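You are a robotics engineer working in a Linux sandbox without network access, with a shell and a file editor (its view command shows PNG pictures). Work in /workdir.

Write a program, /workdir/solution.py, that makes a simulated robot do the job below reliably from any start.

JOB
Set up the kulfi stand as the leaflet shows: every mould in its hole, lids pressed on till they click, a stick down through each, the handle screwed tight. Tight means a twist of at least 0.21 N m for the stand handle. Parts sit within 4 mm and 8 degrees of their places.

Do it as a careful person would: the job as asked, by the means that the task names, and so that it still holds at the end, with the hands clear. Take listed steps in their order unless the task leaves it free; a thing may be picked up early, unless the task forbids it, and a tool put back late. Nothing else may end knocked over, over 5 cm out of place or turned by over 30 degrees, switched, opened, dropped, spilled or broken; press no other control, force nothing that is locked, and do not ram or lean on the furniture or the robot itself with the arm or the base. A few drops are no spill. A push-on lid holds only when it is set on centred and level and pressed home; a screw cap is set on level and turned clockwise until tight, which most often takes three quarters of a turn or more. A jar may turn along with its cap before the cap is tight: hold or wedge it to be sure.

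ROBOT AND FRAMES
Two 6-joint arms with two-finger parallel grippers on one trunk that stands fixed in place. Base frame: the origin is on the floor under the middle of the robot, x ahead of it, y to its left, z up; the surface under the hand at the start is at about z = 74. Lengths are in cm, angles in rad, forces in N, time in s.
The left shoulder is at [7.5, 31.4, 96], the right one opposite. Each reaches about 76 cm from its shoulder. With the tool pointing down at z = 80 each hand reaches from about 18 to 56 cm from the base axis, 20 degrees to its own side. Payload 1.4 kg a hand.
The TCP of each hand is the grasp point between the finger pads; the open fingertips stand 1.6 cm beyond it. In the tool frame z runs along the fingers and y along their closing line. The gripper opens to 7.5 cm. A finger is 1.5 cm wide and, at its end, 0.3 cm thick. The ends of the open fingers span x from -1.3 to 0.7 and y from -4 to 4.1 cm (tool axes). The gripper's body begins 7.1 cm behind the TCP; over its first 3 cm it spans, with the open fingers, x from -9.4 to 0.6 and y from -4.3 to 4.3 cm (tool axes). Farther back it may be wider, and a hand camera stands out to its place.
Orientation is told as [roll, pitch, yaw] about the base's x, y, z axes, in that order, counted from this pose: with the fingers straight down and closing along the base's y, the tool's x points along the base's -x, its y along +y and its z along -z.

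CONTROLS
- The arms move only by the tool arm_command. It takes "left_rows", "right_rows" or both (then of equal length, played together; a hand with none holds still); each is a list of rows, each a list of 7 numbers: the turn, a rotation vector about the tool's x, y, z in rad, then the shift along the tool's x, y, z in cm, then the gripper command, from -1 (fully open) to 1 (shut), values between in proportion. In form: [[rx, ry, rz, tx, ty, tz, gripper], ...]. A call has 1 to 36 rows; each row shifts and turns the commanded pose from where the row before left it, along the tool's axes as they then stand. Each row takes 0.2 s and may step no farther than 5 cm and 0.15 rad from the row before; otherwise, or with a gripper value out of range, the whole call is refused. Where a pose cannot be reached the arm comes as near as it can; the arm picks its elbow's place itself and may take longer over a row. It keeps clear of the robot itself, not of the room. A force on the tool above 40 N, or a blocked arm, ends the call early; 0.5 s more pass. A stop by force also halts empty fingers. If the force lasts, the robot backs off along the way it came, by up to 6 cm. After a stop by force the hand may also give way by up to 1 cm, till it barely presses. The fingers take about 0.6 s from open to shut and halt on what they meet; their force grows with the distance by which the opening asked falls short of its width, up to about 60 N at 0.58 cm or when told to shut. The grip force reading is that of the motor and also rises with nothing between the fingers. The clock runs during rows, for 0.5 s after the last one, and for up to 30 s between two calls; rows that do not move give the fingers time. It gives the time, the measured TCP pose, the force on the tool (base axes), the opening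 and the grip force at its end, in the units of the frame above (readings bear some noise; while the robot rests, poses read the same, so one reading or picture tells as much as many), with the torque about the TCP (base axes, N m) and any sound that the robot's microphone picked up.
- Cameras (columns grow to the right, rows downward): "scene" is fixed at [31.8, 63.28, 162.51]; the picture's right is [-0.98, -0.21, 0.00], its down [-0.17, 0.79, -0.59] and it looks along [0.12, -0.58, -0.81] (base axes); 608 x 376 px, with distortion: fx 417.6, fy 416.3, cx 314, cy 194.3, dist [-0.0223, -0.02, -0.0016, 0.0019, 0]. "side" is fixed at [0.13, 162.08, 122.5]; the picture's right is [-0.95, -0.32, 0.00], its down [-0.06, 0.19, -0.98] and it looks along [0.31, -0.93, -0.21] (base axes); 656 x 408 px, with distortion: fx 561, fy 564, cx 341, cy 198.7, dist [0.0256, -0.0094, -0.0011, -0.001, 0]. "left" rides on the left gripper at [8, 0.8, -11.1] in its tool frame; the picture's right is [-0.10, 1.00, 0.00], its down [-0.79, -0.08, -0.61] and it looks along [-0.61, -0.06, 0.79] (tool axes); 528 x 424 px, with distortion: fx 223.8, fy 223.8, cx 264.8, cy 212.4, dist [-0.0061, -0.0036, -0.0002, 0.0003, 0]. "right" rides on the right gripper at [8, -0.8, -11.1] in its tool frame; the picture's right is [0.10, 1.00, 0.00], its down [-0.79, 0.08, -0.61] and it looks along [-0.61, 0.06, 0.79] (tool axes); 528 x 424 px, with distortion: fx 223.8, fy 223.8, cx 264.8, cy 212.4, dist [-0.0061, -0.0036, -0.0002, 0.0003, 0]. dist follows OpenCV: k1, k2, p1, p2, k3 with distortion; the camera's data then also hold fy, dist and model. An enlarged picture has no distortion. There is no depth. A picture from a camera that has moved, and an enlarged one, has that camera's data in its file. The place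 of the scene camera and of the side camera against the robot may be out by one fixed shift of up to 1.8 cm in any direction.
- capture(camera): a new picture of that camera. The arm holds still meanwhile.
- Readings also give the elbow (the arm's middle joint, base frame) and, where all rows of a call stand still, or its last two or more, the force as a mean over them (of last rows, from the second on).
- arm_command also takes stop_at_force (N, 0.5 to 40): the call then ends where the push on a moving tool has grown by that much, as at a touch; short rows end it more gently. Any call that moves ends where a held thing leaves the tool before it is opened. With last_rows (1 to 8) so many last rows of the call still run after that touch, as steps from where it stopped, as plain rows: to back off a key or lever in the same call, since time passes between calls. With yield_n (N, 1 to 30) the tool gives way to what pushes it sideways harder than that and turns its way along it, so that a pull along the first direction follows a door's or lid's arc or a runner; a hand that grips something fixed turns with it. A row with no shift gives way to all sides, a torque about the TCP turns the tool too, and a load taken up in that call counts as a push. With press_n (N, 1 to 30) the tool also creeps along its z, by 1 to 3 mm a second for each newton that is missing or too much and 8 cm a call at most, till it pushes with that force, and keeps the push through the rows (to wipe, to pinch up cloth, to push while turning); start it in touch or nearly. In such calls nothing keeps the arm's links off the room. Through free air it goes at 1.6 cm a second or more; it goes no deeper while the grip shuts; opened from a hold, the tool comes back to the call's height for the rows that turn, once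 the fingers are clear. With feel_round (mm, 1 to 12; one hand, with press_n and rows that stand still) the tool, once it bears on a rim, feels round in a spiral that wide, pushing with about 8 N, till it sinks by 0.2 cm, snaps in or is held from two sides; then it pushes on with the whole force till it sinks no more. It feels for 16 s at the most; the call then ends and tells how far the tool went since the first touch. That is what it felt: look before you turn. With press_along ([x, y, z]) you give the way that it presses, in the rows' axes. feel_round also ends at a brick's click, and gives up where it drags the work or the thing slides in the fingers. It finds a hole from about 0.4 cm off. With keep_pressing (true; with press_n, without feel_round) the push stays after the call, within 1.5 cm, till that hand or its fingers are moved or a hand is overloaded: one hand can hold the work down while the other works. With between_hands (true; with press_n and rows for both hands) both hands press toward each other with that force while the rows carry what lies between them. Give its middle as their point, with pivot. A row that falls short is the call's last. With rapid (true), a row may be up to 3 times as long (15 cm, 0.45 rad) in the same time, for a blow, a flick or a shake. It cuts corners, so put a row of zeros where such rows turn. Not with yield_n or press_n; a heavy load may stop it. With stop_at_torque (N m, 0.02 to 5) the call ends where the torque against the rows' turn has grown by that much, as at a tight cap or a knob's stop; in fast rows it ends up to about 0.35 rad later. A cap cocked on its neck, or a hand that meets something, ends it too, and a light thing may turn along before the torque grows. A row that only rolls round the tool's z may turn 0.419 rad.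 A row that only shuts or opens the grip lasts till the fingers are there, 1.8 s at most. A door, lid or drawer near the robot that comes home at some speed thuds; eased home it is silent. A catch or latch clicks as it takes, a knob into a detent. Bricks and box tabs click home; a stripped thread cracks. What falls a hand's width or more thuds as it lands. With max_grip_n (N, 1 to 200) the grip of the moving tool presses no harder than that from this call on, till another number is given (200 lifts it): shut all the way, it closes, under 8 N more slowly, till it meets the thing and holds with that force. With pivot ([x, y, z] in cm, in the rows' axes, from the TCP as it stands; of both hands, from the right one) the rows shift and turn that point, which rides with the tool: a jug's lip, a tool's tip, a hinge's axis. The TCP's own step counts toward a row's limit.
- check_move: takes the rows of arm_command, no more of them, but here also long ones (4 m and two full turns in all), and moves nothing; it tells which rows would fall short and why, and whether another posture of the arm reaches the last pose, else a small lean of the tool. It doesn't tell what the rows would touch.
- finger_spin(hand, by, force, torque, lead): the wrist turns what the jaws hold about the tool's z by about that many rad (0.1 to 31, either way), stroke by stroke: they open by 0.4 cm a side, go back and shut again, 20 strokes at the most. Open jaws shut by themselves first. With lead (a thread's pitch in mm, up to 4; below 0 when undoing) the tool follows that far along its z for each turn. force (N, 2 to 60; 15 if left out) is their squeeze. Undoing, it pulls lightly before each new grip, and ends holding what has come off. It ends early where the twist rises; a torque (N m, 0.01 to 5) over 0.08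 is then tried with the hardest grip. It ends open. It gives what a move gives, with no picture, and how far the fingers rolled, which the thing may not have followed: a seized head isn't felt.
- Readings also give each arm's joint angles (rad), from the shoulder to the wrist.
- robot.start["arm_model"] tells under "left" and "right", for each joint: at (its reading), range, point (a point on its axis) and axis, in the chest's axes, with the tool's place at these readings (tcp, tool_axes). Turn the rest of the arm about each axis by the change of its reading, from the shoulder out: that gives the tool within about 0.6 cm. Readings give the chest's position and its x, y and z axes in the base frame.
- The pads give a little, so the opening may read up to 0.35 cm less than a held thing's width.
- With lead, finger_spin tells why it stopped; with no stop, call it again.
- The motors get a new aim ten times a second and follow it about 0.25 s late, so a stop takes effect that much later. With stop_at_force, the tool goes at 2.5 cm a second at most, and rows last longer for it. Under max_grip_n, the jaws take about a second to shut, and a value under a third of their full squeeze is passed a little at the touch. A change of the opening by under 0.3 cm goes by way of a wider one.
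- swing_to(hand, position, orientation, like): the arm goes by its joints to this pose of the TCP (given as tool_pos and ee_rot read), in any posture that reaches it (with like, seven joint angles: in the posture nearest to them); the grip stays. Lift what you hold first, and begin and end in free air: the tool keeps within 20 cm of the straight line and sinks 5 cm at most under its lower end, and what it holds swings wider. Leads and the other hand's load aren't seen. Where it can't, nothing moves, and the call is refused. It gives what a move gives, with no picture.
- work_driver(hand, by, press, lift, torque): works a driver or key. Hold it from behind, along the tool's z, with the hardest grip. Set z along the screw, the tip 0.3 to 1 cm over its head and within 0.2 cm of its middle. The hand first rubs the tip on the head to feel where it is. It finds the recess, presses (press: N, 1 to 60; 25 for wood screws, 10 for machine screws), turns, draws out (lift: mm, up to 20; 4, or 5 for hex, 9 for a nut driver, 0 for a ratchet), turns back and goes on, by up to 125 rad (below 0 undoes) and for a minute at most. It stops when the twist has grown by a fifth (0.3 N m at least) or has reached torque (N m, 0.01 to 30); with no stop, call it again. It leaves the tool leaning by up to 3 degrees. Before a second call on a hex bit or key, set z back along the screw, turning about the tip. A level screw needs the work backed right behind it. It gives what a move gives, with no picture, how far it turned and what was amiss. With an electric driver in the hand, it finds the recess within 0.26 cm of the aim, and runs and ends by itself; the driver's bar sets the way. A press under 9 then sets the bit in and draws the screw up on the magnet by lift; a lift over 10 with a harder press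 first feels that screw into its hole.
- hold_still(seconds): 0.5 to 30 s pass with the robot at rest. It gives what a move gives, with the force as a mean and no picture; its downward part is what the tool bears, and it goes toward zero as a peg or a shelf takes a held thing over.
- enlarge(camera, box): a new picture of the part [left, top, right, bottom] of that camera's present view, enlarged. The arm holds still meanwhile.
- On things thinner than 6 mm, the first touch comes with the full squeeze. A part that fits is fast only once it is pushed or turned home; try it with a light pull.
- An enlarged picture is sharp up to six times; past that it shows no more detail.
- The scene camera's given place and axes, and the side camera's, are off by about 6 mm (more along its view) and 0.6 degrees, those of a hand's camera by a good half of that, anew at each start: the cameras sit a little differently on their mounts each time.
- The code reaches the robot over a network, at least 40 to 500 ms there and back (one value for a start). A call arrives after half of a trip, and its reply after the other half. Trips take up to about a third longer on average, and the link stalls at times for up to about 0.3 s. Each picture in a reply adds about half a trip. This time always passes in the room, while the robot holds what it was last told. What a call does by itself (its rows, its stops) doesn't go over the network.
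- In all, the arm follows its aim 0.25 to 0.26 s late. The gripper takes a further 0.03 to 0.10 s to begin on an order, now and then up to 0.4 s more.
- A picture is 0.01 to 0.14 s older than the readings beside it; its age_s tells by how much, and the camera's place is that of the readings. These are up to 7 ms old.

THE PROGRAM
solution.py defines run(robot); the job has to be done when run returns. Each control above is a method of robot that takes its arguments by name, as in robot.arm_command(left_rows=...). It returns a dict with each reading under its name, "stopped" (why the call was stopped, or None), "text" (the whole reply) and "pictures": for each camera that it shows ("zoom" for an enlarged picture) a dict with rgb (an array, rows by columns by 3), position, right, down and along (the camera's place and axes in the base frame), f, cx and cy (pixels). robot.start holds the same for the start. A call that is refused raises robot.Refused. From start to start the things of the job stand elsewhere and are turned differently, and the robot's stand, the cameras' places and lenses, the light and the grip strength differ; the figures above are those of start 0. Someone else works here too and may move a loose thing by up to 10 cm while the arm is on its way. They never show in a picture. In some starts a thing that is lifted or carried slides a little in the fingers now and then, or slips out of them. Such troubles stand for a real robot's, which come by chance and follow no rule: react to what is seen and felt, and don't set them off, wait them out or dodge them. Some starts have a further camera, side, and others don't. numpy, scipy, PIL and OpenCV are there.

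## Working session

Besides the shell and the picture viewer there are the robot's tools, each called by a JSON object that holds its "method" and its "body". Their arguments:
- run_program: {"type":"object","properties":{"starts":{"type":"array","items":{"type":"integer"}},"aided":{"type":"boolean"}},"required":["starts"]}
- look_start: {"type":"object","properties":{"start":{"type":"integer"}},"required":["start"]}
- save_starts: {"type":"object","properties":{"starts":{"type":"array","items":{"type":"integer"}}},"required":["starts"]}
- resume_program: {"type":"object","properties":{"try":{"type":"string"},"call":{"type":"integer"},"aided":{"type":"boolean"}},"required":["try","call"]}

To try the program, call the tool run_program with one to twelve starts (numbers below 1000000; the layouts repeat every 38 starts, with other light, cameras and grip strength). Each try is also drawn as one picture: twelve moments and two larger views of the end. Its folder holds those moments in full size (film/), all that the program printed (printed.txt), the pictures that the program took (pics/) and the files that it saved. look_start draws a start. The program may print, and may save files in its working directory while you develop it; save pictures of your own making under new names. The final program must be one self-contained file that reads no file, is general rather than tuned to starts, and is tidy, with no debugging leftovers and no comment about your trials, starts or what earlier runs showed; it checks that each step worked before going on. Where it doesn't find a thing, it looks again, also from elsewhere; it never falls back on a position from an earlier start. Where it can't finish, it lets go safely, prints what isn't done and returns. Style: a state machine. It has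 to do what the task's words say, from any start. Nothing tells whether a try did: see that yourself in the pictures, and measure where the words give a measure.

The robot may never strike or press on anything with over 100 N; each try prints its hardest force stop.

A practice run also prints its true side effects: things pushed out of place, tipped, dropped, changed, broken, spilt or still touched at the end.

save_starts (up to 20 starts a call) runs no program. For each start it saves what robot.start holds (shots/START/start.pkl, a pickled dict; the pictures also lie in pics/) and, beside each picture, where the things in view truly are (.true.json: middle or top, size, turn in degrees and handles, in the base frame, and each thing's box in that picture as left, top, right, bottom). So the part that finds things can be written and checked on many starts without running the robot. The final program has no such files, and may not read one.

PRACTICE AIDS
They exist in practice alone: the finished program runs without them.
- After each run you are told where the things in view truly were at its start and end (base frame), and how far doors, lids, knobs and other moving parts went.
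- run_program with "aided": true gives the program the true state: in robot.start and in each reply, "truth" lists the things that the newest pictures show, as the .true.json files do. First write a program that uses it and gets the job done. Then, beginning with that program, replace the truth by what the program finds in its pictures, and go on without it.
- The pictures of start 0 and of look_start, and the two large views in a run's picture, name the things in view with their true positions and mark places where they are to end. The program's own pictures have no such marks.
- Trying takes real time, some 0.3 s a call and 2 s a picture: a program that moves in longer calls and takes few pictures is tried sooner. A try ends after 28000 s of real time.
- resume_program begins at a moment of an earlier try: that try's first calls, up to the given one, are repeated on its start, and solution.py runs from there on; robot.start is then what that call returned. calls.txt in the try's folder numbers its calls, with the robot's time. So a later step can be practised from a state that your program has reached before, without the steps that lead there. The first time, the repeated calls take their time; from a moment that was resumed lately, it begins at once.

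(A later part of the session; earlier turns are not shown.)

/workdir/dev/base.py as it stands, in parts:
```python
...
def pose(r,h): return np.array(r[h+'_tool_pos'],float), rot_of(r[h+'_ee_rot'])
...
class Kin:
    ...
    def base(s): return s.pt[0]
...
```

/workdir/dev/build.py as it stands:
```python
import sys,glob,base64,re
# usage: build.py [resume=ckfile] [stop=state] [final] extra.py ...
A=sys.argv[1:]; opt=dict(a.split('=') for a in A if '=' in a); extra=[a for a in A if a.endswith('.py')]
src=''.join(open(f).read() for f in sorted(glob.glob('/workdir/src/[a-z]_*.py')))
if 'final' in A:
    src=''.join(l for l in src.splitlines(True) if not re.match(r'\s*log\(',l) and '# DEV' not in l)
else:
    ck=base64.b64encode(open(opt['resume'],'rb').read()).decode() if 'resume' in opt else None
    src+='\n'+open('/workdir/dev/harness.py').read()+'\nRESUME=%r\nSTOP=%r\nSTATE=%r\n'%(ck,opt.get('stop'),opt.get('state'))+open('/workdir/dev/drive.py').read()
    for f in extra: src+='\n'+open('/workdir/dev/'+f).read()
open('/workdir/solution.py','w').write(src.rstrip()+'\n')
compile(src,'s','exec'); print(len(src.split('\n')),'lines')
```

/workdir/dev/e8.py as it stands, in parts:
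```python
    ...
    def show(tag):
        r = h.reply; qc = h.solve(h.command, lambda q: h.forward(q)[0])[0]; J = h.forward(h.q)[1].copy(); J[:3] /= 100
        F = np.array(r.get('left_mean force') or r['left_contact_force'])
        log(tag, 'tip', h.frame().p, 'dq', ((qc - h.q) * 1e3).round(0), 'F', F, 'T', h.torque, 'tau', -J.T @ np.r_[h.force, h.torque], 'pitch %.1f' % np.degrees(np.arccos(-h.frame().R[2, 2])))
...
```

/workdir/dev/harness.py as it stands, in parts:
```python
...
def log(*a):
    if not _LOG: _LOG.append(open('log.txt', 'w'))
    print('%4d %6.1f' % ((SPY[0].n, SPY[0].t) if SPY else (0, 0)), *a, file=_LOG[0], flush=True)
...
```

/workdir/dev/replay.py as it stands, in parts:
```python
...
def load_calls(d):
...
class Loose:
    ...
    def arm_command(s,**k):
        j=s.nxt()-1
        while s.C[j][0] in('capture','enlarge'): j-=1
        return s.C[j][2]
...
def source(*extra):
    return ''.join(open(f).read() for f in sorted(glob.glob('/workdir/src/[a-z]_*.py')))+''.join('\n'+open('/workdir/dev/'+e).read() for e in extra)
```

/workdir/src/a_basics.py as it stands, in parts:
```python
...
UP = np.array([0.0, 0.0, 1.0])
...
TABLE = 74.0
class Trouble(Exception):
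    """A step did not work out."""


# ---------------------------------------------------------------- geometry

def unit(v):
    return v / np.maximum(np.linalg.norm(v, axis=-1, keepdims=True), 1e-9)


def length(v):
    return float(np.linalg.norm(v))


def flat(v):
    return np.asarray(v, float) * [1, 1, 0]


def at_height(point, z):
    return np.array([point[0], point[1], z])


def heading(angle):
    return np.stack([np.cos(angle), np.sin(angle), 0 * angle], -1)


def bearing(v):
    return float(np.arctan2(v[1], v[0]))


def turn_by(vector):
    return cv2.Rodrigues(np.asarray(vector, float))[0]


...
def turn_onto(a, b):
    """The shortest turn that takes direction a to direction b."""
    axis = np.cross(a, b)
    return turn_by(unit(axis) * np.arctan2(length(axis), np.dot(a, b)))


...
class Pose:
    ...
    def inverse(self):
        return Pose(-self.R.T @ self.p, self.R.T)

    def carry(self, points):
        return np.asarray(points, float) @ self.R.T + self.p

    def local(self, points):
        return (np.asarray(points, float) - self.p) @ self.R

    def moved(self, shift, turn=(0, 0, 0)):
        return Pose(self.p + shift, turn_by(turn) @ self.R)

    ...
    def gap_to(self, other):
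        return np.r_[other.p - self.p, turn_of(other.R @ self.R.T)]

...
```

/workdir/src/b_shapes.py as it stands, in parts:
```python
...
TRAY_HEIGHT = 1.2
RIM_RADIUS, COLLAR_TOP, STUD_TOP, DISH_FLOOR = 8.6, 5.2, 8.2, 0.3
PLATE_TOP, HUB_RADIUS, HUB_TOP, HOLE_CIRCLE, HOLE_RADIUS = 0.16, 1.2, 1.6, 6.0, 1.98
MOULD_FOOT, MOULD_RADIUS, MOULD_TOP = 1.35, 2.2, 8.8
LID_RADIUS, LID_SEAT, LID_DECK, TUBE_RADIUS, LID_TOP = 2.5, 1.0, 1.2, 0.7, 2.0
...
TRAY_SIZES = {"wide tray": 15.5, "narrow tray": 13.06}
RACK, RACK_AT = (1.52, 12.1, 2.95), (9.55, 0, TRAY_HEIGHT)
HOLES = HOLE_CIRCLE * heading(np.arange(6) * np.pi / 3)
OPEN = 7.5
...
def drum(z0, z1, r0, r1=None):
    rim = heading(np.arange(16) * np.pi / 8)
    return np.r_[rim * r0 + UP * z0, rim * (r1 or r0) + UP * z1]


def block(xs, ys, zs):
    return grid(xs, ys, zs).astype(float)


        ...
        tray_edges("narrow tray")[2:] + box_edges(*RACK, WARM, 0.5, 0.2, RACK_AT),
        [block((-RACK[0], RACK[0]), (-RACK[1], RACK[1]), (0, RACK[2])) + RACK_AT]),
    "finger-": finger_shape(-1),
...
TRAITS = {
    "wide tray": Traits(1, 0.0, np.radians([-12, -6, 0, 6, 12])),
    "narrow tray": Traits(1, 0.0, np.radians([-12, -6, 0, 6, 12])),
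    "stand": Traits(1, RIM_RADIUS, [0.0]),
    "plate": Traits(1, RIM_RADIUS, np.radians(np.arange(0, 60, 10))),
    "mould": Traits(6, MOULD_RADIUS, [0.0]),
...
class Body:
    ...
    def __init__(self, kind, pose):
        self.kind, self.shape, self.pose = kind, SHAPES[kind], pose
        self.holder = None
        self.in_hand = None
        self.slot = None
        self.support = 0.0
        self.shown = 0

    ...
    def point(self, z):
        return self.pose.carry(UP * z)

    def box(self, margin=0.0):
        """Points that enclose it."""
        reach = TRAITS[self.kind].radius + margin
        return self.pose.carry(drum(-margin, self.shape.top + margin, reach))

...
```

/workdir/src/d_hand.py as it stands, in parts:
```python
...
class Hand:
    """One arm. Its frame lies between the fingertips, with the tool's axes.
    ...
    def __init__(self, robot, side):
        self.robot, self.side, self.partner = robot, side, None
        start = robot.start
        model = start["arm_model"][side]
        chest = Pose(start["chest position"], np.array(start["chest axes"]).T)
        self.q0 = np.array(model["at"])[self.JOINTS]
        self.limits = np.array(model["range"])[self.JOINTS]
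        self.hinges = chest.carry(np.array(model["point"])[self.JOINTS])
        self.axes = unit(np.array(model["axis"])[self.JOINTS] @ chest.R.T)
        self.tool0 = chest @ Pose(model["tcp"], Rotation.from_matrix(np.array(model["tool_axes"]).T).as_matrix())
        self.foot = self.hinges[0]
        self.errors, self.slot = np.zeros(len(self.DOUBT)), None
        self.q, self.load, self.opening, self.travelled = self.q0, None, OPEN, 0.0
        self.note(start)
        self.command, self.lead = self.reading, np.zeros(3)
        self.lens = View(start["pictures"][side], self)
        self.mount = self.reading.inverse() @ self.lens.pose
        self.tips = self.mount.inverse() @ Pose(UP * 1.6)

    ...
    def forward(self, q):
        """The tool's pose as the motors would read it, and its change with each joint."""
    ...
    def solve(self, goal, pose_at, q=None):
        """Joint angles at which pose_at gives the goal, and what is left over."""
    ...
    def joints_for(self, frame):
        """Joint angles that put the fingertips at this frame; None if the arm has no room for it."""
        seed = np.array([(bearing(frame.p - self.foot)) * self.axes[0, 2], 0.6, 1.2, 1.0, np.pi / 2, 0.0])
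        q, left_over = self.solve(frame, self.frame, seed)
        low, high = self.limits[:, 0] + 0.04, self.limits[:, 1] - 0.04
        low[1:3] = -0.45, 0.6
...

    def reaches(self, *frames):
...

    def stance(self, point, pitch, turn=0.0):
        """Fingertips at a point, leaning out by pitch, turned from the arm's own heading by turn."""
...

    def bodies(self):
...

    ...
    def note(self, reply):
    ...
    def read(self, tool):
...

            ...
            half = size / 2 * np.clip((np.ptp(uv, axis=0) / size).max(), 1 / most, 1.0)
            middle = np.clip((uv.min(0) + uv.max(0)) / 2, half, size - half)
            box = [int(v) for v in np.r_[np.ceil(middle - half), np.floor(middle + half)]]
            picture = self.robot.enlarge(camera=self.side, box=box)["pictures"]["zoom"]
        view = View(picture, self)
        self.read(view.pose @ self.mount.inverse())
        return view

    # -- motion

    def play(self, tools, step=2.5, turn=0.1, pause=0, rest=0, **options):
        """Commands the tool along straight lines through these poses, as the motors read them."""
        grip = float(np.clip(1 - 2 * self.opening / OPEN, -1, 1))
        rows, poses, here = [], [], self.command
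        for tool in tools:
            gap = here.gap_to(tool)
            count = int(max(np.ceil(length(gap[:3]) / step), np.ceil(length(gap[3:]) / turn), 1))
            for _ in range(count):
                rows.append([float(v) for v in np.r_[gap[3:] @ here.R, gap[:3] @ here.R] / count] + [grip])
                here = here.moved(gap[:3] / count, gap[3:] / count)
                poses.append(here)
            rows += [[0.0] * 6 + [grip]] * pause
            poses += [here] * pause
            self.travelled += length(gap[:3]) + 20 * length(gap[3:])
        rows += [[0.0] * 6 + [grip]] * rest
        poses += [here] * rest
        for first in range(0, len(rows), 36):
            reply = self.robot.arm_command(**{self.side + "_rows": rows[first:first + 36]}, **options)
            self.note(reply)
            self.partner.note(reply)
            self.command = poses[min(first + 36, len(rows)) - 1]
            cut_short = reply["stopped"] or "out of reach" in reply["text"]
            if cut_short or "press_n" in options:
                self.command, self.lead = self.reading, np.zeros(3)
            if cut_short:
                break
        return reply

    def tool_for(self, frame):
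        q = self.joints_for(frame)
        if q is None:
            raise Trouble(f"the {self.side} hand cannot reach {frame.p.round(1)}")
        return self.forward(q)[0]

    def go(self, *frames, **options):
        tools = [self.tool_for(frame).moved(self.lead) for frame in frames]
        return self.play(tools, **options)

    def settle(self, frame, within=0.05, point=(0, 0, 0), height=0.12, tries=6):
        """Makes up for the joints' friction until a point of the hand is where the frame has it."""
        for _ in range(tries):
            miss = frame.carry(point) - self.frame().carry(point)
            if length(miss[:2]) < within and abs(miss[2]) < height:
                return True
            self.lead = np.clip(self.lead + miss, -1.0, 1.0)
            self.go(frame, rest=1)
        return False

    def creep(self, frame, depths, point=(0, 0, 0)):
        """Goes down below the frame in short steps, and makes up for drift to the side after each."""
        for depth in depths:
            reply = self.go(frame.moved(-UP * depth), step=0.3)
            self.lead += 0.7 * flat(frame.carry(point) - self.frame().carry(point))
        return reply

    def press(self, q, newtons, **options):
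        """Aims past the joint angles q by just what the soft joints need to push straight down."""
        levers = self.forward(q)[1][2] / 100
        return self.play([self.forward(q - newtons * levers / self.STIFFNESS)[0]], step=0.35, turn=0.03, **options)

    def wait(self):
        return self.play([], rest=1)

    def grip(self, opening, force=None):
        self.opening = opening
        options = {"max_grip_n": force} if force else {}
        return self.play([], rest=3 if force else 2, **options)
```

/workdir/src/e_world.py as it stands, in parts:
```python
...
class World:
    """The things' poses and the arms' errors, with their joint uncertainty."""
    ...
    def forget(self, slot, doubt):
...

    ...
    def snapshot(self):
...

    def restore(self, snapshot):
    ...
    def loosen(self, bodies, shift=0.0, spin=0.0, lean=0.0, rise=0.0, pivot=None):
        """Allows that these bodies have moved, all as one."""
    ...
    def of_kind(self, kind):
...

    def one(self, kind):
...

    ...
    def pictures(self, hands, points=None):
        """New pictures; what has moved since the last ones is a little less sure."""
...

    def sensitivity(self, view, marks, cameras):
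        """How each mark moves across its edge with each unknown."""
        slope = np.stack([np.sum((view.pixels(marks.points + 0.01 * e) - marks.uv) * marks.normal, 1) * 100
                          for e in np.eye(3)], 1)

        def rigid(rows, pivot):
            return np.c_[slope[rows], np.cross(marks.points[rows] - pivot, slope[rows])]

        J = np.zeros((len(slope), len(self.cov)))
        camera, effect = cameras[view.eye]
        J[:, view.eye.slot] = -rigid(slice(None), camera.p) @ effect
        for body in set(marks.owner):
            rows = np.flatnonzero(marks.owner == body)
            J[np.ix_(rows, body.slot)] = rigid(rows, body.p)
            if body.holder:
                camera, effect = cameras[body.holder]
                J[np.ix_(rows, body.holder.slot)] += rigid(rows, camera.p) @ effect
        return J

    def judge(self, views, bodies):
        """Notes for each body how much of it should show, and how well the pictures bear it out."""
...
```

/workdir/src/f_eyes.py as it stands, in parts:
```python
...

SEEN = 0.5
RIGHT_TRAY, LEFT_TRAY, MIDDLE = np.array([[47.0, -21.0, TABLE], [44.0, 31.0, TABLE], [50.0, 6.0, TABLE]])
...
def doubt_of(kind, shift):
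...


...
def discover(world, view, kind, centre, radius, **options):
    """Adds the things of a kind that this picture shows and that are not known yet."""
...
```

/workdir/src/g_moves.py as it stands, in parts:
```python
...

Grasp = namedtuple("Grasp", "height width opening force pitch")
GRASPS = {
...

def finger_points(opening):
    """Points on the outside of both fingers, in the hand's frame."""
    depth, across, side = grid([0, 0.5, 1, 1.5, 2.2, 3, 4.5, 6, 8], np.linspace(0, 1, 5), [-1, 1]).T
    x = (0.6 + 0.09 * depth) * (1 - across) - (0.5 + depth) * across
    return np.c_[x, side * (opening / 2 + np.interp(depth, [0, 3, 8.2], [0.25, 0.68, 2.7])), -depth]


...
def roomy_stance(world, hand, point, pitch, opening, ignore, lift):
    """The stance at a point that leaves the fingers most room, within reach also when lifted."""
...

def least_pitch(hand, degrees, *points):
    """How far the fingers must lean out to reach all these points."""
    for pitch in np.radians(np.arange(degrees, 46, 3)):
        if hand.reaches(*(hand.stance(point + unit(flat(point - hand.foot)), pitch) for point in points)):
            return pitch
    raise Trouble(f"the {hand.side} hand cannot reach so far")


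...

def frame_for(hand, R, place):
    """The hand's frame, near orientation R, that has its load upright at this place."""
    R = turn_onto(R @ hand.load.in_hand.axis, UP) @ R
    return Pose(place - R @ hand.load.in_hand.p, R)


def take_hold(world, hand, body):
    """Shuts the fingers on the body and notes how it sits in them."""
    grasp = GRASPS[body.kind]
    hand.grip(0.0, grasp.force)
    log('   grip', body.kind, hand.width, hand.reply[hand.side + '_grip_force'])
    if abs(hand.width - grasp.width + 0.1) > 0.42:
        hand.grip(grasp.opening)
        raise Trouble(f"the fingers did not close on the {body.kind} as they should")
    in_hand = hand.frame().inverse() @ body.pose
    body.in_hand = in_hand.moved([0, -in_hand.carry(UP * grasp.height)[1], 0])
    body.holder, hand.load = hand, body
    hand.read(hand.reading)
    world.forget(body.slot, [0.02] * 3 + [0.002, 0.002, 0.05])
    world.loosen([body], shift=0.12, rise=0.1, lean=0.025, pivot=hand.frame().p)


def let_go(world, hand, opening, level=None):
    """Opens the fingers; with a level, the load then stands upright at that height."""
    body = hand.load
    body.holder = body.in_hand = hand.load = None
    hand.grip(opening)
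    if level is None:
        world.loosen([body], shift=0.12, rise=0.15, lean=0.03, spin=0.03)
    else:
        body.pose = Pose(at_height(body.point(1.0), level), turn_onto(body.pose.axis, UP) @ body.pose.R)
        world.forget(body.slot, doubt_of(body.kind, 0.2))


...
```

View /tmp/m.png

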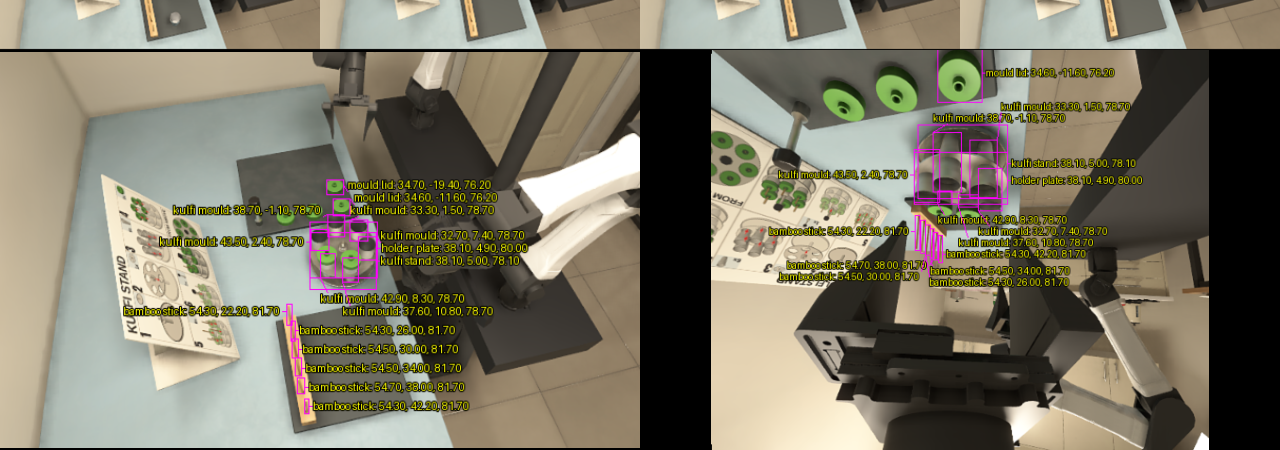

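```bash
cd /workdir && cat dev/fric.py; cat > dev/fric4.py <<'E'
import sys; sys.path.insert(0,'/workdir/dev')
from replay import *
exec(source()); log=lambda *a:None
np.set_printoptions(precision=2,suppress=True,linewidth=200)
class R: pass
for d in sys.argv[1:]:
    C=load_calls(d); r=R(); r.start=C[0][2]
    for side in ('left','right'):
        h=Hand(r,side); cmd=h.reading; D=[]
        for n,k,rep in C[1:]:
            if side+'_rows' not in k: continue
            for row in k[side+'_rows']: cmd=cmd@Pose(row[3:6],turn_by(row[:3]))
            q0=h.q.copy(); h.note(rep)
            if rep['stopped'] or 'out of reach' in rep['text']: cmd=h.reading; continue
            qc=h.solve(cmd,lambda q:h.forward(q)[0])[0]
            D.append(np.r_[qc-h.q,h.q-q0,h.width])
        D=np.array(D); D=D[(D[:,12]>5.3)|((D[:,12]>4.0)&(D[:,12]<4.5))]
        print(d,side,len(D))
        for j in range(6):
            e,m=D[:,j]*1e3,D[:,6+j]*1e3; s=''
            for lo,hi in ((-1e9,-15),(-15,-3),(-3,-0.7),(0.7,3),(3,15),(15,1e9)):
                w=(m>lo)&(m<=hi); s+='  %5.1f±%3.1f(%2d)'%(np.median(e[w]),e[w].std(),w.sum()) if w.sum() else ' '*15
            print('  j',j,s)
E
OMP_NUM_THREADS=1 python dev/fric4.py runs/016_start12 runs/017_start5
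```

```text
import sys; sys.path.insert(0,'/workdir/dev')
from replay import *
exec(source('harness.py'))
def series(d):
    C=load_calls(d)
    class F: start=C[0][2]
    H={s:Hand(F,s) for s in('left','right')}; out={s:[] for s in H}
    for n,(name,k,r) in enumerate(C[1:],1):
        if name!='arm_command': continue
        for s,h in H.items():
            rows=k.get(s+'_rows')
            if not rows: h.note(r); continue
            q0=h.q.copy(); qc0=h.solve(h.command,lambda q:h.forward(q)[0])[0]; Q=[qc0]
            for w in rows:
                h.command=h.command@Pose(w[3:6],turn_by(w[:3])); Q.append(h.solve(h.command,lambda q:h.forward(q)[0],Q[-1])[0])
            h.note(r)
            if r['stopped'] or 'press_n' in k: h.command=h.reading; continue
            out[s].append((n,q0,np.array(Q),h.q.copy(),h.reading.gap_to(h.command)[:3],h.force,np.array(r[s+'_joint angles'])[h.JOINTS]))
    return out
if __name__=='__main__':
    o=series(sys.argv[1]); np.set_printoptions(precision=1,suppress=True,linewidth=200,formatter={'float':'{:6.1f}'.format})
    for s in o:
        print(s)
        for n,q0,Q,q,gap,F,qr in o[s]: print('%3d'%n,'cmd-read mrad',(Q[-1]-q)*1e3,'moved',np.clip((q-q0)*1e3,-99,99),'mm',gap*10)
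runs/016_start12 left 98
  j 0    -4.4±5.5( 9)   -3.4±1.5( 6)   -3.4±2.5(27)   -3.5±1.5(13)                  -2.7±2.8(10)
  j 1    -0.9±7.1(23)                   1.3±4.5( 3)    3.4±4.8(12)    5.9±3.3(11)    3.8±4.8(25)
  j 2    -0.8±7.3(21)   -4.0±4.4(11)   -1.1±4.9( 3)    5.2±4.5( 3)    3.7±5.8(19)    4.3±8.0(32)
  j 3    -3.5±7.1(31)   -2.7±5.7(20)   -0.4±3.3( 5)    3.1±2.6( 3)    1.2±3.0( 9)   -1.7±6.3(23)
  j 4    -6.7±4.5( 5)   -4.5±2.6(13)   -0.2±3.1(13)   -5.4±4.3(13)   -2.6±2.3( 6)    0.9±4.0( 7)
  j 5    -7.1±7.2( 5)   -4.9±3.2( 8)   -6.5±3.8(21)   -7.4±3.0(13)   -6.3±3.0( 6)    0.5±4.2( 7)
runs/016_start12 right 20
  j 0    -0.5±8.3( 6)                   1.5±2.1( 3)   -3.3±1.4( 3)                  -3.4±1.2( 3)
  j 1     3.7±6.5( 6)  -14.6±0.0( 1)    9.7±0.0( 1)                   5.8±9.3( 3)    7.4±10.5( 7)
  j 2    10.6±24.4( 4)                  47.8±0.0( 1)    2.6±2.8( 4)    1.1±0.0( 1)    0.8±4.8( 9)
  j 3    -1.1±10.1(11)    2.5±1.6( 2)   -9.4±0.0( 1)  -28.6±0.0( 1)                  -7.4±16.3( 4)
  j 4    -3.5±9.7( 4)    1.5±0.0( 1)   -4.6±5.9( 2)  -10.7±7.3( 3)                  -1.0±2.9( 4)
  j 5    -0.7±13.3( 4)   -4.9±0.0( 1)    0.9±0.0( 1)   -3.8±4.7( 3)                  -2.1±4.8( 5)
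runs/017_start5 left 6
  j 0     1.0±1.3( 3)                                                                0.1±3.7( 3)
  j 1     1.0±3.3( 4)                                                                2.9±0.8( 2)
  j 2     2.7±0.7( 2)                                                               -3.2±4.4( 4)
  j 3    -2.9±4.0( 4)                                                                4.4±4.0( 2)
  j 4     1.9±4.3( 3)                                                                3.0±2.1( 3)
  j 5     0.0±3.2( 2)                                                               -0.1±3.0( 4)
runs/017_start5 right 6
  j 0    -3.6±2.8( 4)                                                                4.2±0.5( 2)
  j 1    -3.0±5.4( 4)                                                                4.1±0.9( 2)
  j 2    -4.0±1.1( 2)                                                                0.2±6.2( 4)
  j 3     3.4±6.7( 4)                                                               -0.5±0.9( 2)
  j 4    -5.6±2.4( 2)                                                                7.0±1.6( 3)
  j 5    -1.5±4.1( 3)                                                               -1.9±0.9( 3)
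```

```bash
cd /workdir && cp -r src /tmp/src_old && python - <<'E'
def sub(f,a,b):
    s=open(f).read(); assert s.count(a)==1,(f,a,s.count(a)); open(f,'w').write(s.replace(a,b))
s=open('src/d_hand.py').read()
i=s.index('    # -- motion')
s=s[:i]+'''    # -- motion

    def rows_to(self, tools, step, turn, pause):
        """Rows along straight lines through these poses, each with the pose that it ends at."""
        here = self.command
        for tool, stride in zip(tools, np.broadcast_to(step, len(tools))):
            gap = here.gap_to(tool)
            count = int(max(np.ceil(length(gap[:3]) / stride), np.ceil(length(gap[3:]) / turn), 1))
            self.travelled += length(gap[:3]) + 20 * length(gap[3:])
            for _ in range(count):
                row = np.r_[gap[3:] @ here.R, gap[:3] @ here.R] / count
                here = here.moved(gap[:3] / count, gap[3:] / count)
                yield row, here
            yield from [(np.zeros(6), here)] * pause

    def play(self, tools, step=3.0, turn=0.12, pause=0, rest=0, **options):
        """Commands the tool through these poses, as the motors read them."""
        grip = float(np.clip(1 - 2 * self.opening / OPEN, -1, 1))
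        plan = list(self.rows_to(tools, step, turn, pause))
        plan += [(np.zeros(6), plan[-1][1] if plan else self.command)] * rest
        for first in range(0, len(plan), 36):
            rows, poses = zip(*plan[first:first + 36])
            reply = self.robot.arm_command(**{self.side + "_rows": [[*map(float, row), grip] for row in rows]}, **options)
            cut_short = reply["stopped"] or "out of reach" in reply["text"]
            self.take_in(reply, None if cut_short or "press_n" in options else poses[-1])
            if cut_short:
                break
        return reply

    def take_in(self, reply, command=None):
        self.note(reply)
        self.partner.note(reply)
        self.command = command or self.reading
        self.sounds += [line for line in reply["text"].splitlines() if line.startswith("heard")]
        if self.load and self.width < 0.9 * self.held_width - 0.2:
            log('   SLIP', self.load.kind, self.load.p, self.width, self.held_width)
            raise Slip(f"the {self.load.kind} slipped out of the {self.side} hand")

    def joints(self, frame):
        q = self.joints_for(frame)
        if q is None:
            raise Trouble(f"the {self.side} hand cannot reach {frame.p.round(1)}")
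        return q

    def tool_at(self, q):
        return self.forward(q + self.lead)[0]

    def go(self, *frames, **options):
        return self.play([self.tool_at(self.joints(frame)) for frame in frames], **options)

    def settle(self, frame, within, point=(0, 0, 0), via=(), step=1.0):
        """Brings a point of the hand to where the frame has it, in spite of sag and friction.

        Each joint always arrives turning as it does on a way down, so its error repeats and can be led.
        """
        q = self.joints(frame)
        run_up = 0.012 * np.sign(np.linalg.solve(self.forward(q)[1], np.r_[UP, 0, 0, 0]) + 0.002)
        way = [self.joints(corner) for corner in via]
        for _ in range(4):
            self.play([self.tool_at(corner) for corner in (*way, q + run_up, q)], step=step, pause=1)
            way, miss = [], frame.carry(point) - self.frame().carry(point)
            log('     settle', miss, self.lead * 1000)
            if length(miss[:2]) < within and abs(miss[2]) < 2 * within or length(miss) > 2.5:
                break
            self.lead = np.clip(self.lead + q - self.q, -0.05, 0.05)
        return length(miss)

    def press(self, q, newtons):
        """Aims past the joint angles q by just what the soft joints need to push straight down."""
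        levers = self.forward(q)[1][2] / 100
        self.play([self.forward(q - newtons * levers / self.STIFFNESS)[0]], step=0.6, turn=0.04, rest=1)

    def grip(self, opening, force=None):
        self.opening = opening
        self.play([], rest=2, **({"max_grip_n": force} if force else {}))
'''
s=s.replace("self.command, self.lead = self.reading, np.zeros(3)\n        self.lens","self.command, self.lead, self.held_width, self.sounds = self.reading, np.zeros(6), 0.0, []\n        self.lens")
open('src/d_hand.py','w').write(s)
sub('src/a_basics.py','''    """A step did not work out."""
''','''    """A step did not work out."""


class Slip(Trouble):
    """A load has left the fingers."""
''')
sub('src/b_shapes.py','''[block((-RACK[0], RACK[0]), (-RACK[1], RACK[1]), (0, RACK[2])) + RACK_AT]''','''[block((-RACK[0], RACK[0]), np.linspace(-RACK[1], RACK[1], 9), (0, RACK[2])) + RACK_AT]''')
sub('src/b_shapes.py','''        self.slot = None
        self.support''','''        self.mouth = None
        self.slot = None
        self.support''')
sub('src/b_shapes.py','MOULD_FOOT, MOULD_RADIUS, MOULD_TOP = 1.35, 2.2, 8.8','MOULD_FOOT, MOULD_RADIUS, MOULD_FLOOR, MOULD_TOP = 1.35, 2.2, 0.2, 8.8')
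sub('src/e_world.py','''    def sensitivity(self''','''    def follow(self, views, body, pivot, leeways, enough):
        """Fits the pictures, and lets this body stray ever farther until they bear it out."""
        before, results = self.snapshot(), []
        for leeway in leeways:
            self.restore(before)
            self.loosen([body], shift=leeway, rise=leeway, lean=0.2 * leeway, pivot=pivot)
            self.fit(views)
            results.append((body.support - 0.05 * len(results), self.snapshot()))
            if body.support > enough:
                break
        self.restore(max(results, key=lambda result: result[0])[1])
        self.judge(views, self.bodies)

    def sensitivity(self''')
s=open('src/g_moves.py').read()
a=s.index('Grasp = namedtuple'); b=s.index('def finger_points')
s=s[:a]+'''Grasp = namedtuple("Grasp", "side height width opening release force lift")
GRASPS = {
    "stand": Grasp("left", 5.9, 0.8, 3.0, 3.0, 40, 2.6),
    "plate": Grasp("right", 0.62, 2.4, 4.6, 4.6, 40, 3.0),
    "mould": Grasp("left", 7.3, 4.4, 6.2, 5.6, 20, 2.0),
    "lid": Grasp("right", 0.45, 5.0, 6.4, 5.8, 30, 2.0),
    "stick": Grasp("left", 11.2, 0.55, 2.4, 2.4, 20, 3.8),
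    "handle": Grasp("right", 8.1, 2.9, 5.0, 5.0, 40, 2.0),
}


'''+s[b:]
a=s.index('def least_pitch'); b=s.index('def frame_for')
s=s[:a]+'''def least_pitch(hand, *points):
    """How far the fingers must lean out to reach all these points; None if no lean will do."""
    for pitch in np.radians(np.arange(14, 48, 3)):
        if hand.reaches(*(hand.stance(point + unit(flat(point - hand.foot)), pitch) for point in points)):
            return pitch
    return None


def skyline(world, hand, way):
    """How high the fingertips must be at these points to pass with their load."""
    reach = TRAITS[hand.load.kind].radius + 2.8 if hand.load else 0.0
    hang = hand.load.in_hand.inverse().p[2] if hand.load else 0.0
    corners = np.concatenate([body.pose.carry(solid) for body in world.bodies if body is not hand.load
                              for solid in body.shape.solids] + [np.zeros((1, 3))])
    away = np.linalg.norm(way[:, None, :2] - corners[:, :2], axis=2)
    tops = np.where(away < reach, corners[:, 2] + hang, np.where(away < 9.0, corners[:, 2], 0)).max(1)
    return np.maximum(tops, TABLE + TRAY_HEIGHT + hang) + 1.5


def travel(world, hand, frame):
    """Goes to the frame in an arch over all that stands between."""
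    here = hand.frame()
    gap, shares = here.gap_to(frame), np.linspace(0, 1, 21)
    way = here.p + shares[:, None] * gap[:3]
    levels = np.maximum(skyline(world, hand, way), way[:, 2])
    corners, i = [0], 0
    while i < len(way) - 1:
        i += 1 + np.argmax((levels[i + 1:] - levels[i]) / (shares[i + 1:] - shares[i]) + 1e-6 * shares[i + 1:])
        corners.append(i)
    frames = [Pose(at_height(way[i], levels[i]), turn_by(shares[i] * gap[3:]) @ here.R) for i in corners]
    frames = frames[int(levels[0] < here.p[2] + 0.1):] + [frame] * int(levels[-1] > frame.p[2] + 0.1)
    hand.go(*frames, rest=2, step=[2.0 if other is frame else 3.5 for other in frames], turn=0.14)


def look_from(world, hand, point, back, height, pitch, asides):
    """Puts the open hand where its camera sees this point, from the first side that it reaches."""
    hand.opening = OPEN
    for aside in np.radians(asides):
        azimuth = bearing(point - hand.foot) + aside
        place = at_height(point - back * heading(azimuth), height)
        frame = hand.stance(place, np.radians(pitch), azimuth - bearing(place - hand.foot))
        if hand.reaches(frame):
            travel(world, hand, frame)
            return True
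    return False


'''+s[b:]
s=s.replace("    body.holder, hand.load = hand, body\n","    body.holder, hand.load, hand.held_width = hand, body, hand.width\n")
a=s.index('def let_go')
s=s[:a]+'''def let_go(world, hand, level):
    """Opens the fingers and draws them clear of the load, which should stand at this height."""
    body, grasp = hand.load, GRASPS[hand.load.kind]
    body.holder = body.in_hand = hand.load = None
    hand.grip(grasp.release)
    body.pose = Pose(at_height(body.point(1.0), level), turn_onto(body.pose.axis, UP) @ body.pose.R)
    world.forget(body.slot, doubt_of(body.kind, 0.15))
    if body.kind in ("stand", "plate"):
        hand.lead = np.zeros(6)
    withdraw(hand, body.shape.top - grasp.height + 2.5)


def withdraw(hand, height):
    hand.go(hand.frame().moved(UP * height), step=1.5, rest=1)
'''
open('src/g_moves.py','w').write(s)
E
cat > src/h_job.py <<'E'


# ---------------------------------------------------------------- the job

# In the leaflet's order: the part that has the mouths, where they are, how deep the part goes, how true the aim must be.
Fit = namedtuple("Fit", "base mouths depth within")
FITS = {
    "plate": Fit("stand", [UP * STUD_TOP], STUD_TOP - COLLAR_TOP, 0.06),
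    "mould": Fit("plate", HOLES + UP * PLATE_TOP, COLLAR_TOP + PLATE_TOP - DISH_FLOOR, 0.15),
    "lid": Fit("mould", [UP * MOULD_TOP], LID_SEAT, 0.1),
    "stick": Fit("lid", [UP * LID_TOP], MOULD_TOP - LID_SEAT + LID_TOP - MOULD_FLOOR, 0.08),
    "handle": Fit("stand", [UP * STUD_TOP], STUD_TOP - COLLAR_TOP - HUB_TOP, 0.06),
}
PATIENCE = 6


class Mouth(namedtuple("Mouth", "kind base number")):
    """Where a part of this kind enters its base."""

    @property
    def p(self):
        return self.base.pose.carry(FITS[self.kind].mouths[self.number])

    @property
    def level(self):
        return self.p[2] - FITS[self.kind].depth

    def miss(self, part):
        """How far to the side the part's axis passes."""
        return length(part.pose.local(self.p)[:2])


class Job:
    """The state machine: each state does one step, checks it and names the next."""

    def __init__(self, robot):
        self.left, self.right = Hand(robot, "left"), Hand(robot, "right")
        self.left.partner, self.right.partner = self.right, self.left
        self.world = World([self.right, self.left])
        self.stand = self.part = self.mouth = self.hand = self.pitch = self.frame = self.watcher = None
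        self.failures = 0

    def step(self, state):
        try:
            return getattr(self, state)()
        except Trouble as trouble:
            print(f"{state}: {trouble}")
            log('TROUBLE', state, trouble)
            self.failures += 1
            if isinstance(trouble, Slip):
                self.part.holder = self.part.in_hand = self.hand.load = None
            return "recover" if self.failures <= PATIENCE else "give_up"

    # -- what is where

    def assembly(self):
        return [self.stand] + [body for body in self.world.bodies if body.mouth]

    def free_mouths(self, kind):
        taken = [body.mouth for body in self.assembly()]
        mouths = [Mouth(kind, base, number) for base in self.assembly() if base.kind == FITS[kind].base
                  for number in range(len(FITS[kind].mouths))]
        return [mouth for mouth in mouths if mouth not in taken]

    def due(self):
        """The kind of part that is to be handled next."""
        return next((kind for kind in FITS if self.free_mouths(kind)), None) if self.stand else "stand"

    def waiting(self, kind):
        return [body for body in self.world.of_kind(kind) if not body.mouth]

    def work_place(self):
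        """Between the trays and near their front edge, where both hands reach all holes."""
        corners = [self.world.one(kind).pose.carry(TRAY_SIZES[kind] * np.array([-1, side, 0]))
                   for kind, side in (("wide tray", 1), ("narrow tray", -1))]
        return np.array([np.clip(min(c[0] for c in corners) + 8.0, 37.0, 40.0), np.mean(corners, 0)[1] - 0.8, TABLE])

    # -- looking

    def watch(self, hand):
        """Puts the idle hand where its camera sees the stand from the side."""
        if self.watcher is not hand:
            asides = np.array([15, 25, 35, 45]) * -np.sign(hand.foot[1])
            if not look_from(self.world, hand, self.stand.p, 22.0, 96.0, 40, asides):
                raise Trouble(f"the {hand.side} hand finds no place to watch from")
            self.watcher = hand

    def look(self, hands, points, pivot, leeways):
        """New pictures, in which the present part must show."""
        views = self.world.pictures(hands, points)
        self.world.follow(views, self.part, pivot, leeways, SEEN)
        log('   look', [h.side for h in hands], self.part.kind, '%.2f' % self.part.support, ' '.join('%s:%.2f' % (b.kind[:3], b.support) for b in self.world.bodies if b.shown > 8))
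        if self.part.support < FAINT:
            raise Trouble(f"the {self.part.kind} is not where it should be")

    def look_at_mouth(self, pivot, leeways):
        self.world.loosen(self.assembly(), shift=0.05, spin=0.005)
        if self.mouth.base.kind in ("mould", "lid"):
            pile = [body for body in self.assembly()[2:] if length(flat(body.p - self.mouth.p)) < 2]
            self.world.loosen(pile, shift=0.03, lean=0.005)
        around = self.mouth.p + drum(-4.0, 1.0, 5.5)
        self.look([self.hand, self.hand.partner], np.r_[around, self.part.box(0.7)], pivot, leeways)

    # -- states

    def survey(self):
        for hand in (self.right, self.left):
            survey(self.world, hand, True)
        return "choose"

    def choose(self):
        kind = self.due()
        if kind is None:
            return "tighten"
        if not self.waiting(kind):
            raise Trouble(f"no {kind} is left in sight")
        usual = getattr(self, GRASPS[kind].side)
        start = self.stand.p if kind == "stick" else usual.foot
        self.part = min(self.waiting(kind), key=lambda body: length(flat(body.p - start)))
        points = [self.part.point(self.part.shape.top + GRASPS[kind].lift + 2.0)]
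        if self.stand:
            self.mouth = max(self.free_mouths(kind), key=lambda mouth: length(flat(mouth.p - usual.foot)))
            top = max(body.point(body.shape.top)[2] for body in self.assembly()) + GRASPS[kind].height + 2.5
            points += [at_height(self.mouth.p, top), at_height((self.mouth.p + self.part.p) / 2, top)]
        for self.hand in (usual, usual.partner):
            self.pitch = least_pitch(self.hand, *points)
            if self.pitch:
                log('choose', kind, self.part.p, self.hand.side, np.degrees(self.pitch))
                return "pick"
        raise Trouble(f"the {kind} is out of reach")

    def pick(self):
        world, hand, part, grasp = self.world, self.hand, self.part, GRASPS[self.part.kind]
        if self.stand:
            self.watch(hand.partner)
        hover = UP * (part.shape.top - grasp.height + 2.0)
        R = roomy_stance(world, hand, part.point(grasp.height), self.pitch, grasp.opening, [part], grasp.lift + 2.5).R
        hand.opening = grasp.opening
        travel(world, hand, Pose(part.point(grasp.height) + hover, R))
        world.loosen([part], shift=0.15)
        self.look([hand], part.box(1.5), part.p, [0.0])
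        frame = Pose(part.point(grasp.height), R)
        if hand.settle(frame, 0.12, via=[frame.moved(hover)]) > 0.5:
            raise Trouble(f"the fingers did not get down to the {part.kind}")
        take_hold(world, hand, part)
        hand.go(frame.moved(UP * grasp.lift), step=1.0)
        return "aim" if self.stand else "set_down_stand"

    def set_down_stand(self):
        world, hand, stand, place = self.world, self.hand, self.part, self.work_place()
        R = hand.frame().R
        hand.go(frame_for(hand, R, place + UP * 2.6), step=2.0, rest=1)
        self.look([hand], stand.box(1.0), hand.frame().p, [0.0, 0.5])
        hand.lead = np.zeros(6)
        hand.go(frame_for(hand, R, place - UP * 0.1), step=0.4, rest=1)
        let_go(world, hand, TABLE)
        self.look([hand], stand.box(1.0), stand.p, [0.0, 0.5])
        log('stand', stand.p, place)
        self.stand, self.failures = stand, 0
        return "choose"

    def aim(self):
        """Brings the load just over its mouth, upright, by what both cameras show."""
        world, hand, part, mouth = self.world, self.hand, self.part, self.mouth
        grasp, fit = GRASPS[part.kind], FITS[part.kind]
        R = roomy_stance(world, hand, at_height(mouth.p, mouth.level + grasp.height), self.pitch,
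                         grasp.release, [part, mouth.base], fit.depth + 6.0).R
        travel(world, hand, frame_for(hand, R, mouth.p + UP * 1.8))
        for look in range(5):
            self.look_at_mouth(hand.frame().p, [0.03, 0.5] if look else [0.15, 0.6])
            log('   aim', part.kind, part.p - mouth.p, 'tilt %.1f' % np.degrees(part.pose.tilt), 'in hand', part.in_hand.inverse().p)
            self.frame = frame_for(hand, R, mouth.p)
            if look and mouth.miss(part) < fit.within * (1 + 0.15 * look) and part.pose.tilt < 0.025:
                return "insert"
            hand.settle(self.frame.moved(UP * 0.45), 0.7 * fit.within, part.in_hand.p, step=0.7)
        raise Trouble(f"the {part.kind} does not come to rest over its place")

    def insert(self):
        hand, part, depth = self.hand, self.part, FITS[self.part.kind].depth
        hand.sounds = []
        for stage, step in ((0.9, 0.3), (depth + 0.15, max(0.4, depth / 9))):
            hand.go(self.frame.moved(-UP * stage), step=step, rest=1)
            short = part.p[2] - self.mouth.p[2] + stage
            log('   in', part.kind, stage, part.p - self.mouth.p, 'short %.2f' % short, hand.force)
            if part.kind == "lid":
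                return "press_home"
            if short > 0.6:
                raise Trouble(f"the {part.kind} has caught on something")
        return "release"

    def press_home(self):
        hand, q = self.hand, self.hand.q.copy()
        for newtons in (8, 14, 20):
            hand.press(q, newtons)
            log('   press', newtons, self.part.p - self.mouth.p, hand.force)
            if any("snap" in sound or "click" in sound for sound in hand.sounds):
                hand.press(q, 1.0)
                return "release"
        raise Trouble("the lid does not click")

    def release(self):
        part, mouth = self.part, self.mouth
        let_go(self.world, self.hand, mouth.level)
        self.look_at_mouth(part.p, [0.1, 0.5])
        log('seated', part.kind, part.p - at_height(mouth.p, mouth.level), 'miss %.2f tilt %.1f' % (mouth.miss(part), np.degrees(part.pose.tilt)))
        if mouth.miss(part) > 0.35 or abs(part.p[2] - mouth.level) > 0.35 or part.pose.tilt > 0.1:
            raise Trouble(f"the {part.kind} does not sit in its place")
        part.mouth, self.failures = mouth, 0
        return "choose"

    def recover(self):
        world, hand, part = self.world, self.hand, self.part
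        if hand.load:
            if not self.stand:
                return "set_down_stand"
            withdraw(hand, max(self.mouth.p[2] + 1.8 - part.p[2], 0.0))
            return "aim"
        withdraw(hand, 3.0)
        if part in world.bodies and not part.mouth:
            world.bodies.remove(part)
        asides = np.roll([0, 25, -25], self.failures - 1)
        for aside in asides:
            if look_from(world, hand, part.p, 14.0, 95.0, 18, [aside]):
                view, = world.pictures([hand])
                world.fit([view])
                discover(world, view, part.kind, part.p, 13.0)
                if len(world.of_kind(part.kind)) == TRAITS[part.kind].count:
                    break
        return "choose"

    def give_up(self):
        print("not done:", self.due())
        return "done"


def run(robot):
    job, state = Job(robot), "survey"
    while state != "done":
        state = job.step(state)
E
sed -i 's/^SEEN = 0.5/SEEN, FAINT = 0.5, 0.3/' src/f_eyes.py
cat > dev/x1.py <<'E'
for _k in ("mould", "lid", "stick"): del FITS[_k]
_insert = Job.insert
def insert(self):
    if self.part.kind != "handle": return _insert(self)
    hand, handle = self.hand, self.part
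    for d in (0.0, 0.3, 0.6, 0.9, 1.2, 1.5, 1.9):
        hand.go(self.frame.moved(-UP * d), step=0.3, rest=2)
        log('down', d, handle.p - self.mouth.p, hand.reply[hand.side + '_mean force'])
    self.look_at_mouth(hand.frame().p, [0.1])
    log('set', handle.p - self.mouth.p, np.degrees(handle.pose.tilt))
    let_go(self.world, hand, handle.p[2])
    self.look_at_mouth(handle.p, [0.1, 0.5])
    log('handle', handle.p - self.mouth.p, np.degrees(handle.pose.tilt))
    self.watch(hand)
    return "tighten"
def tighten(self):
    world, hand, stand, handle = self.world, self.left, self.stand, self.part
    self.hand = hand
    frame = hand.stance(handle.point(8.1), 0.0)
    hand.opening = 5.0
    travel(world, hand, frame.moved(UP * 3.0))
    self.look_at_mouth(handle.p, [0.02])
    frame = Pose(handle.point(8.1), frame.R)
    hand.settle(frame, 0.1, via=[frame.moved(UP * 3)])
    self.look_at_mouth(handle.p, [0.02])
    frame = Pose(handle.point(8.1), frame.R)
    hand.settle(frame, 0.06)
    for k in range(4):
        reply = hand.robot.finger_spin(hand="left", by=3.2, force=15, torque=0.3, lead=1.25)
        hand.take_in(reply)
        log(hand.force, hand.torque, hand.width, hand.q)
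        hand.travelled += 10
        world.loosen([world.one("plate")], spin=0.2)
        self.look_at_mouth(handle.p, [0.2])
        log('spun', handle.p - self.mouth.p, np.degrees(handle.pose.tilt), 'hand', hand.frame().p - handle.point(8.1), [(t['name'], t['yaw'], t['centre']) for t in SPY[0].truth if 'stand' in t['name'] or 'plate' in t['name']])
    return "done"
Job.insert, Job.tighten = insert, tighten
E
python dev/build.py x1.py
```

```text
1438 lines
```

{"method": "run_program", "body": {"starts": [12,5], "aided": true}}

```text
start 12: the program ran to its end; ended at 54 s after 35 calls; force stops 0; side effects: none; picture: runs/018_start12/film.png
truly, at the start (base frame, cm): kulfi stand middle [52.2, 4.2, 78.1], turned -90.0 degrees; holder plate middle [52.5, -28.9, 76.0], turned -75.0 degrees; kulfi mould middle [36.5, 40.2, 79.6], turned -90.0 degrees; kulfi mould middle [36.5, 32.0, 79.6], turned -90.0 degrees; kulfi mould middle [36.5, 23.8, 79.6], turned -90.0 degrees; kulfi mould middle [45.0, 40.2, 79.6], turned -90.0 degrees; kulfi mould middle [45.0, 32.0, 79.6], turned -90.0 degrees; kulfi mould middle [45.0, 23.8, 79.6], turned -90.0 degrees; bamboo stick middle [54.3, 42.2, 81.7], turned -90.0 degrees; bamboo stick middle [54.7, 38.0, 81.7], turned -90.0 degrees; bamboo stick middle [54.5, 34.0, 81.7], turned -90.0 degrees; bamboo stick middle [54.5, 30.0, 81.7], turned -90.0 degrees; bamboo stick middle [54.3, 26.0, 81.7], turned -90.0 degrees; bamboo stick middle [54.3, 22.2, 81.7], turned -90.0 degrees; mould lid middle [34.6, -11.6, 76.2], turned -89.0 degrees; mould lid middle [34.7, -19.4, 76.2], turned -89.0 degrees
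truly, at the end (base frame, cm): kulfi stand middle [38.2, 5.1, 78.1], turned -89.0 degrees; holder plate middle [52.5, -28.9, 76.0], turned -75.0 degrees; kulfi mould middle [36.5, 40.2, 79.6], turned -90.0 degrees; kulfi mould middle [36.5, 32.0, 79.6], turned -90.0 degrees; kulfi mould middle [36.5, 23.8, 79.6], turned -90.0 degrees; kulfi mould middle [45.0, 40.2, 79.6], turned -90.0 degrees; kulfi mould middle [45.0, 32.0, 79.6], turned -90.0 degrees; kulfi mould middle [45.0, 23.8, 79.6], turned -90.0 degrees; bamboo stick middle [54.3, 42.2, 81.7], turned -90.0 degrees; bamboo stick middle [54.7, 38.0, 81.7], turned -90.0 degrees; bamboo stick middle [54.5, 34.0, 81.7], turned -90.0 degrees; bamboo stick middle [54.5, 30.0, 81.7], turned -90.0 degrees; bamboo stick middle [54.3, 26.0, 81.7], turned -90.0 degrees; bamboo stick middle [54.3, 22.2, 81.7], turned -90.0 degrees; mould lid middle [34.6, -11.6, 76.2], turned -89.0 degrees; mould lid middle [34.7, -19.4, 76.2], turned -89.0 degrees
pick: the stand is not where it should be
Traceback (most recent call last):
  File "solution.py", line 1395, in run
    checkpoint(job, state)
    ~~~~~~~~~~^^^^^^^^^^^^
  File "solution.py", line 1380, in checkpoint
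    with open('ck/%04d_%s.pkl' % (SPY[0].n, state), 'wb') as f: _P(f).dump((job, state, SPY[0].n))
                                                                ~~~~~~~~~~^^^^^^^^^^^^^^^^^^^^^^^^
_pickle.PicklingError: Can't pickle <class '<run_path>.Mouth'>: import of module '<run_path>' failed

start 5: the program ran to its end; ended at 49 s after 31 calls; force stops 0; side effects: none; picture: runs/018_start5/film.png
truly, at the start (base frame, cm): kulfi stand middle [47.2, 7.3, 78.1], turned -84.0 degrees; holder plate middle [51.8, -27.6, 76.0], turned -78.0 degrees; kulfi mould middle [34.9, 40.7, 79.6], turned -92.0 degrees; kulfi mould middle [34.6, 32.5, 79.6], turned -92.0 degrees; kulfi mould middle [34.2, 24.3, 79.6], turned -92.0 degrees; kulfi mould middle [43.4, 40.3, 79.6], turned -92.0 degrees; kulfi mould middle [43.1, 32.1, 79.6], turned -92.0 degrees; kulfi mould middle [42.7, 23.9, 79.6], turned -92.0 degrees; bamboo stick middle [52.8, 41.9, 81.7], turned -92.0 degrees; bamboo stick middle [52.9, 37.7, 81.7], turned -92.0 degrees; bamboo stick middle [52.7, 33.7, 81.7], turned -92.0 degrees; bamboo stick middle [52.5, 29.7, 81.7], turned -92.0 degrees; bamboo stick middle [52.1, 25.7, 81.7], turned -92.0 degrees; bamboo stick middle [52.0, 21.9, 81.7], turned -92.0 degrees; mould lid middle [35.0, -9.2, 76.2], turned -92.0 degrees; mould lid middle [34.7, -17.0, 76.2], turned -92.0 degrees
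truly, at the end (base frame, cm): kulfi stand middle [37.1, 6.6, 78.1], turned -83.0 degrees; holder plate middle [51.8, -27.6, 76.0], turned -78.0 degrees; kulfi mould middle [34.9, 40.7, 79.6], turned -92.0 degrees; kulfi mould middle [34.6, 32.5, 79.6], turned -92.0 degrees; kulfi mould middle [34.2, 24.3, 79.6], turned -92.0 degrees; kulfi mould middle [43.4, 40.3, 79.6], turned -92.0 degrees; kulfi mould middle [43.1, 32.1, 79.6], turned -92.0 degrees; kulfi mould middle [42.7, 23.9, 79.6], turned -92.0 degrees; bamboo stick middle [52.8, 41.9, 81.7], turned -92.0 degrees; bamboo stick middle [52.9, 37.7, 81.7], turned -92.0 degrees; bamboo stick middle [52.7, 33.7, 81.7], turned -92.0 degrees; bamboo stick middle [52.5, 29.7, 81.7], turned -92.0 degrees; bamboo stick middle [52.1, 25.7, 81.7], turned -92.0 degrees; bamboo stick middle [52.0, 21.9, 81.7], turned -92.0 degrees; mould lid middle [35.0, -9.2, 76.2], turned -92.0 degrees; mould lid middle [34.7, -17.0, 76.2], turned -92.0 degrees
Traceback (most recent call last):
  File "solution.py", line 1395, in run
    checkpoint(job, state)
    ~~~~~~~~~~^^^^^^^^^^^^
  File "solution.py", line 1380, in checkpoint
    with open('ck/%04d_%s.pkl' % (SPY[0].n, state), 'wb') as f: _P(f).dump((job, state, SPY[0].n))
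                                                                ~~~~~~~~~~^^^^^^^^^^^^^^^^^^^^^^^^
_pickle.PicklingError: Can't pickle <class '<run_path>.Mouth'>: import of module '<run_path>' failed
```

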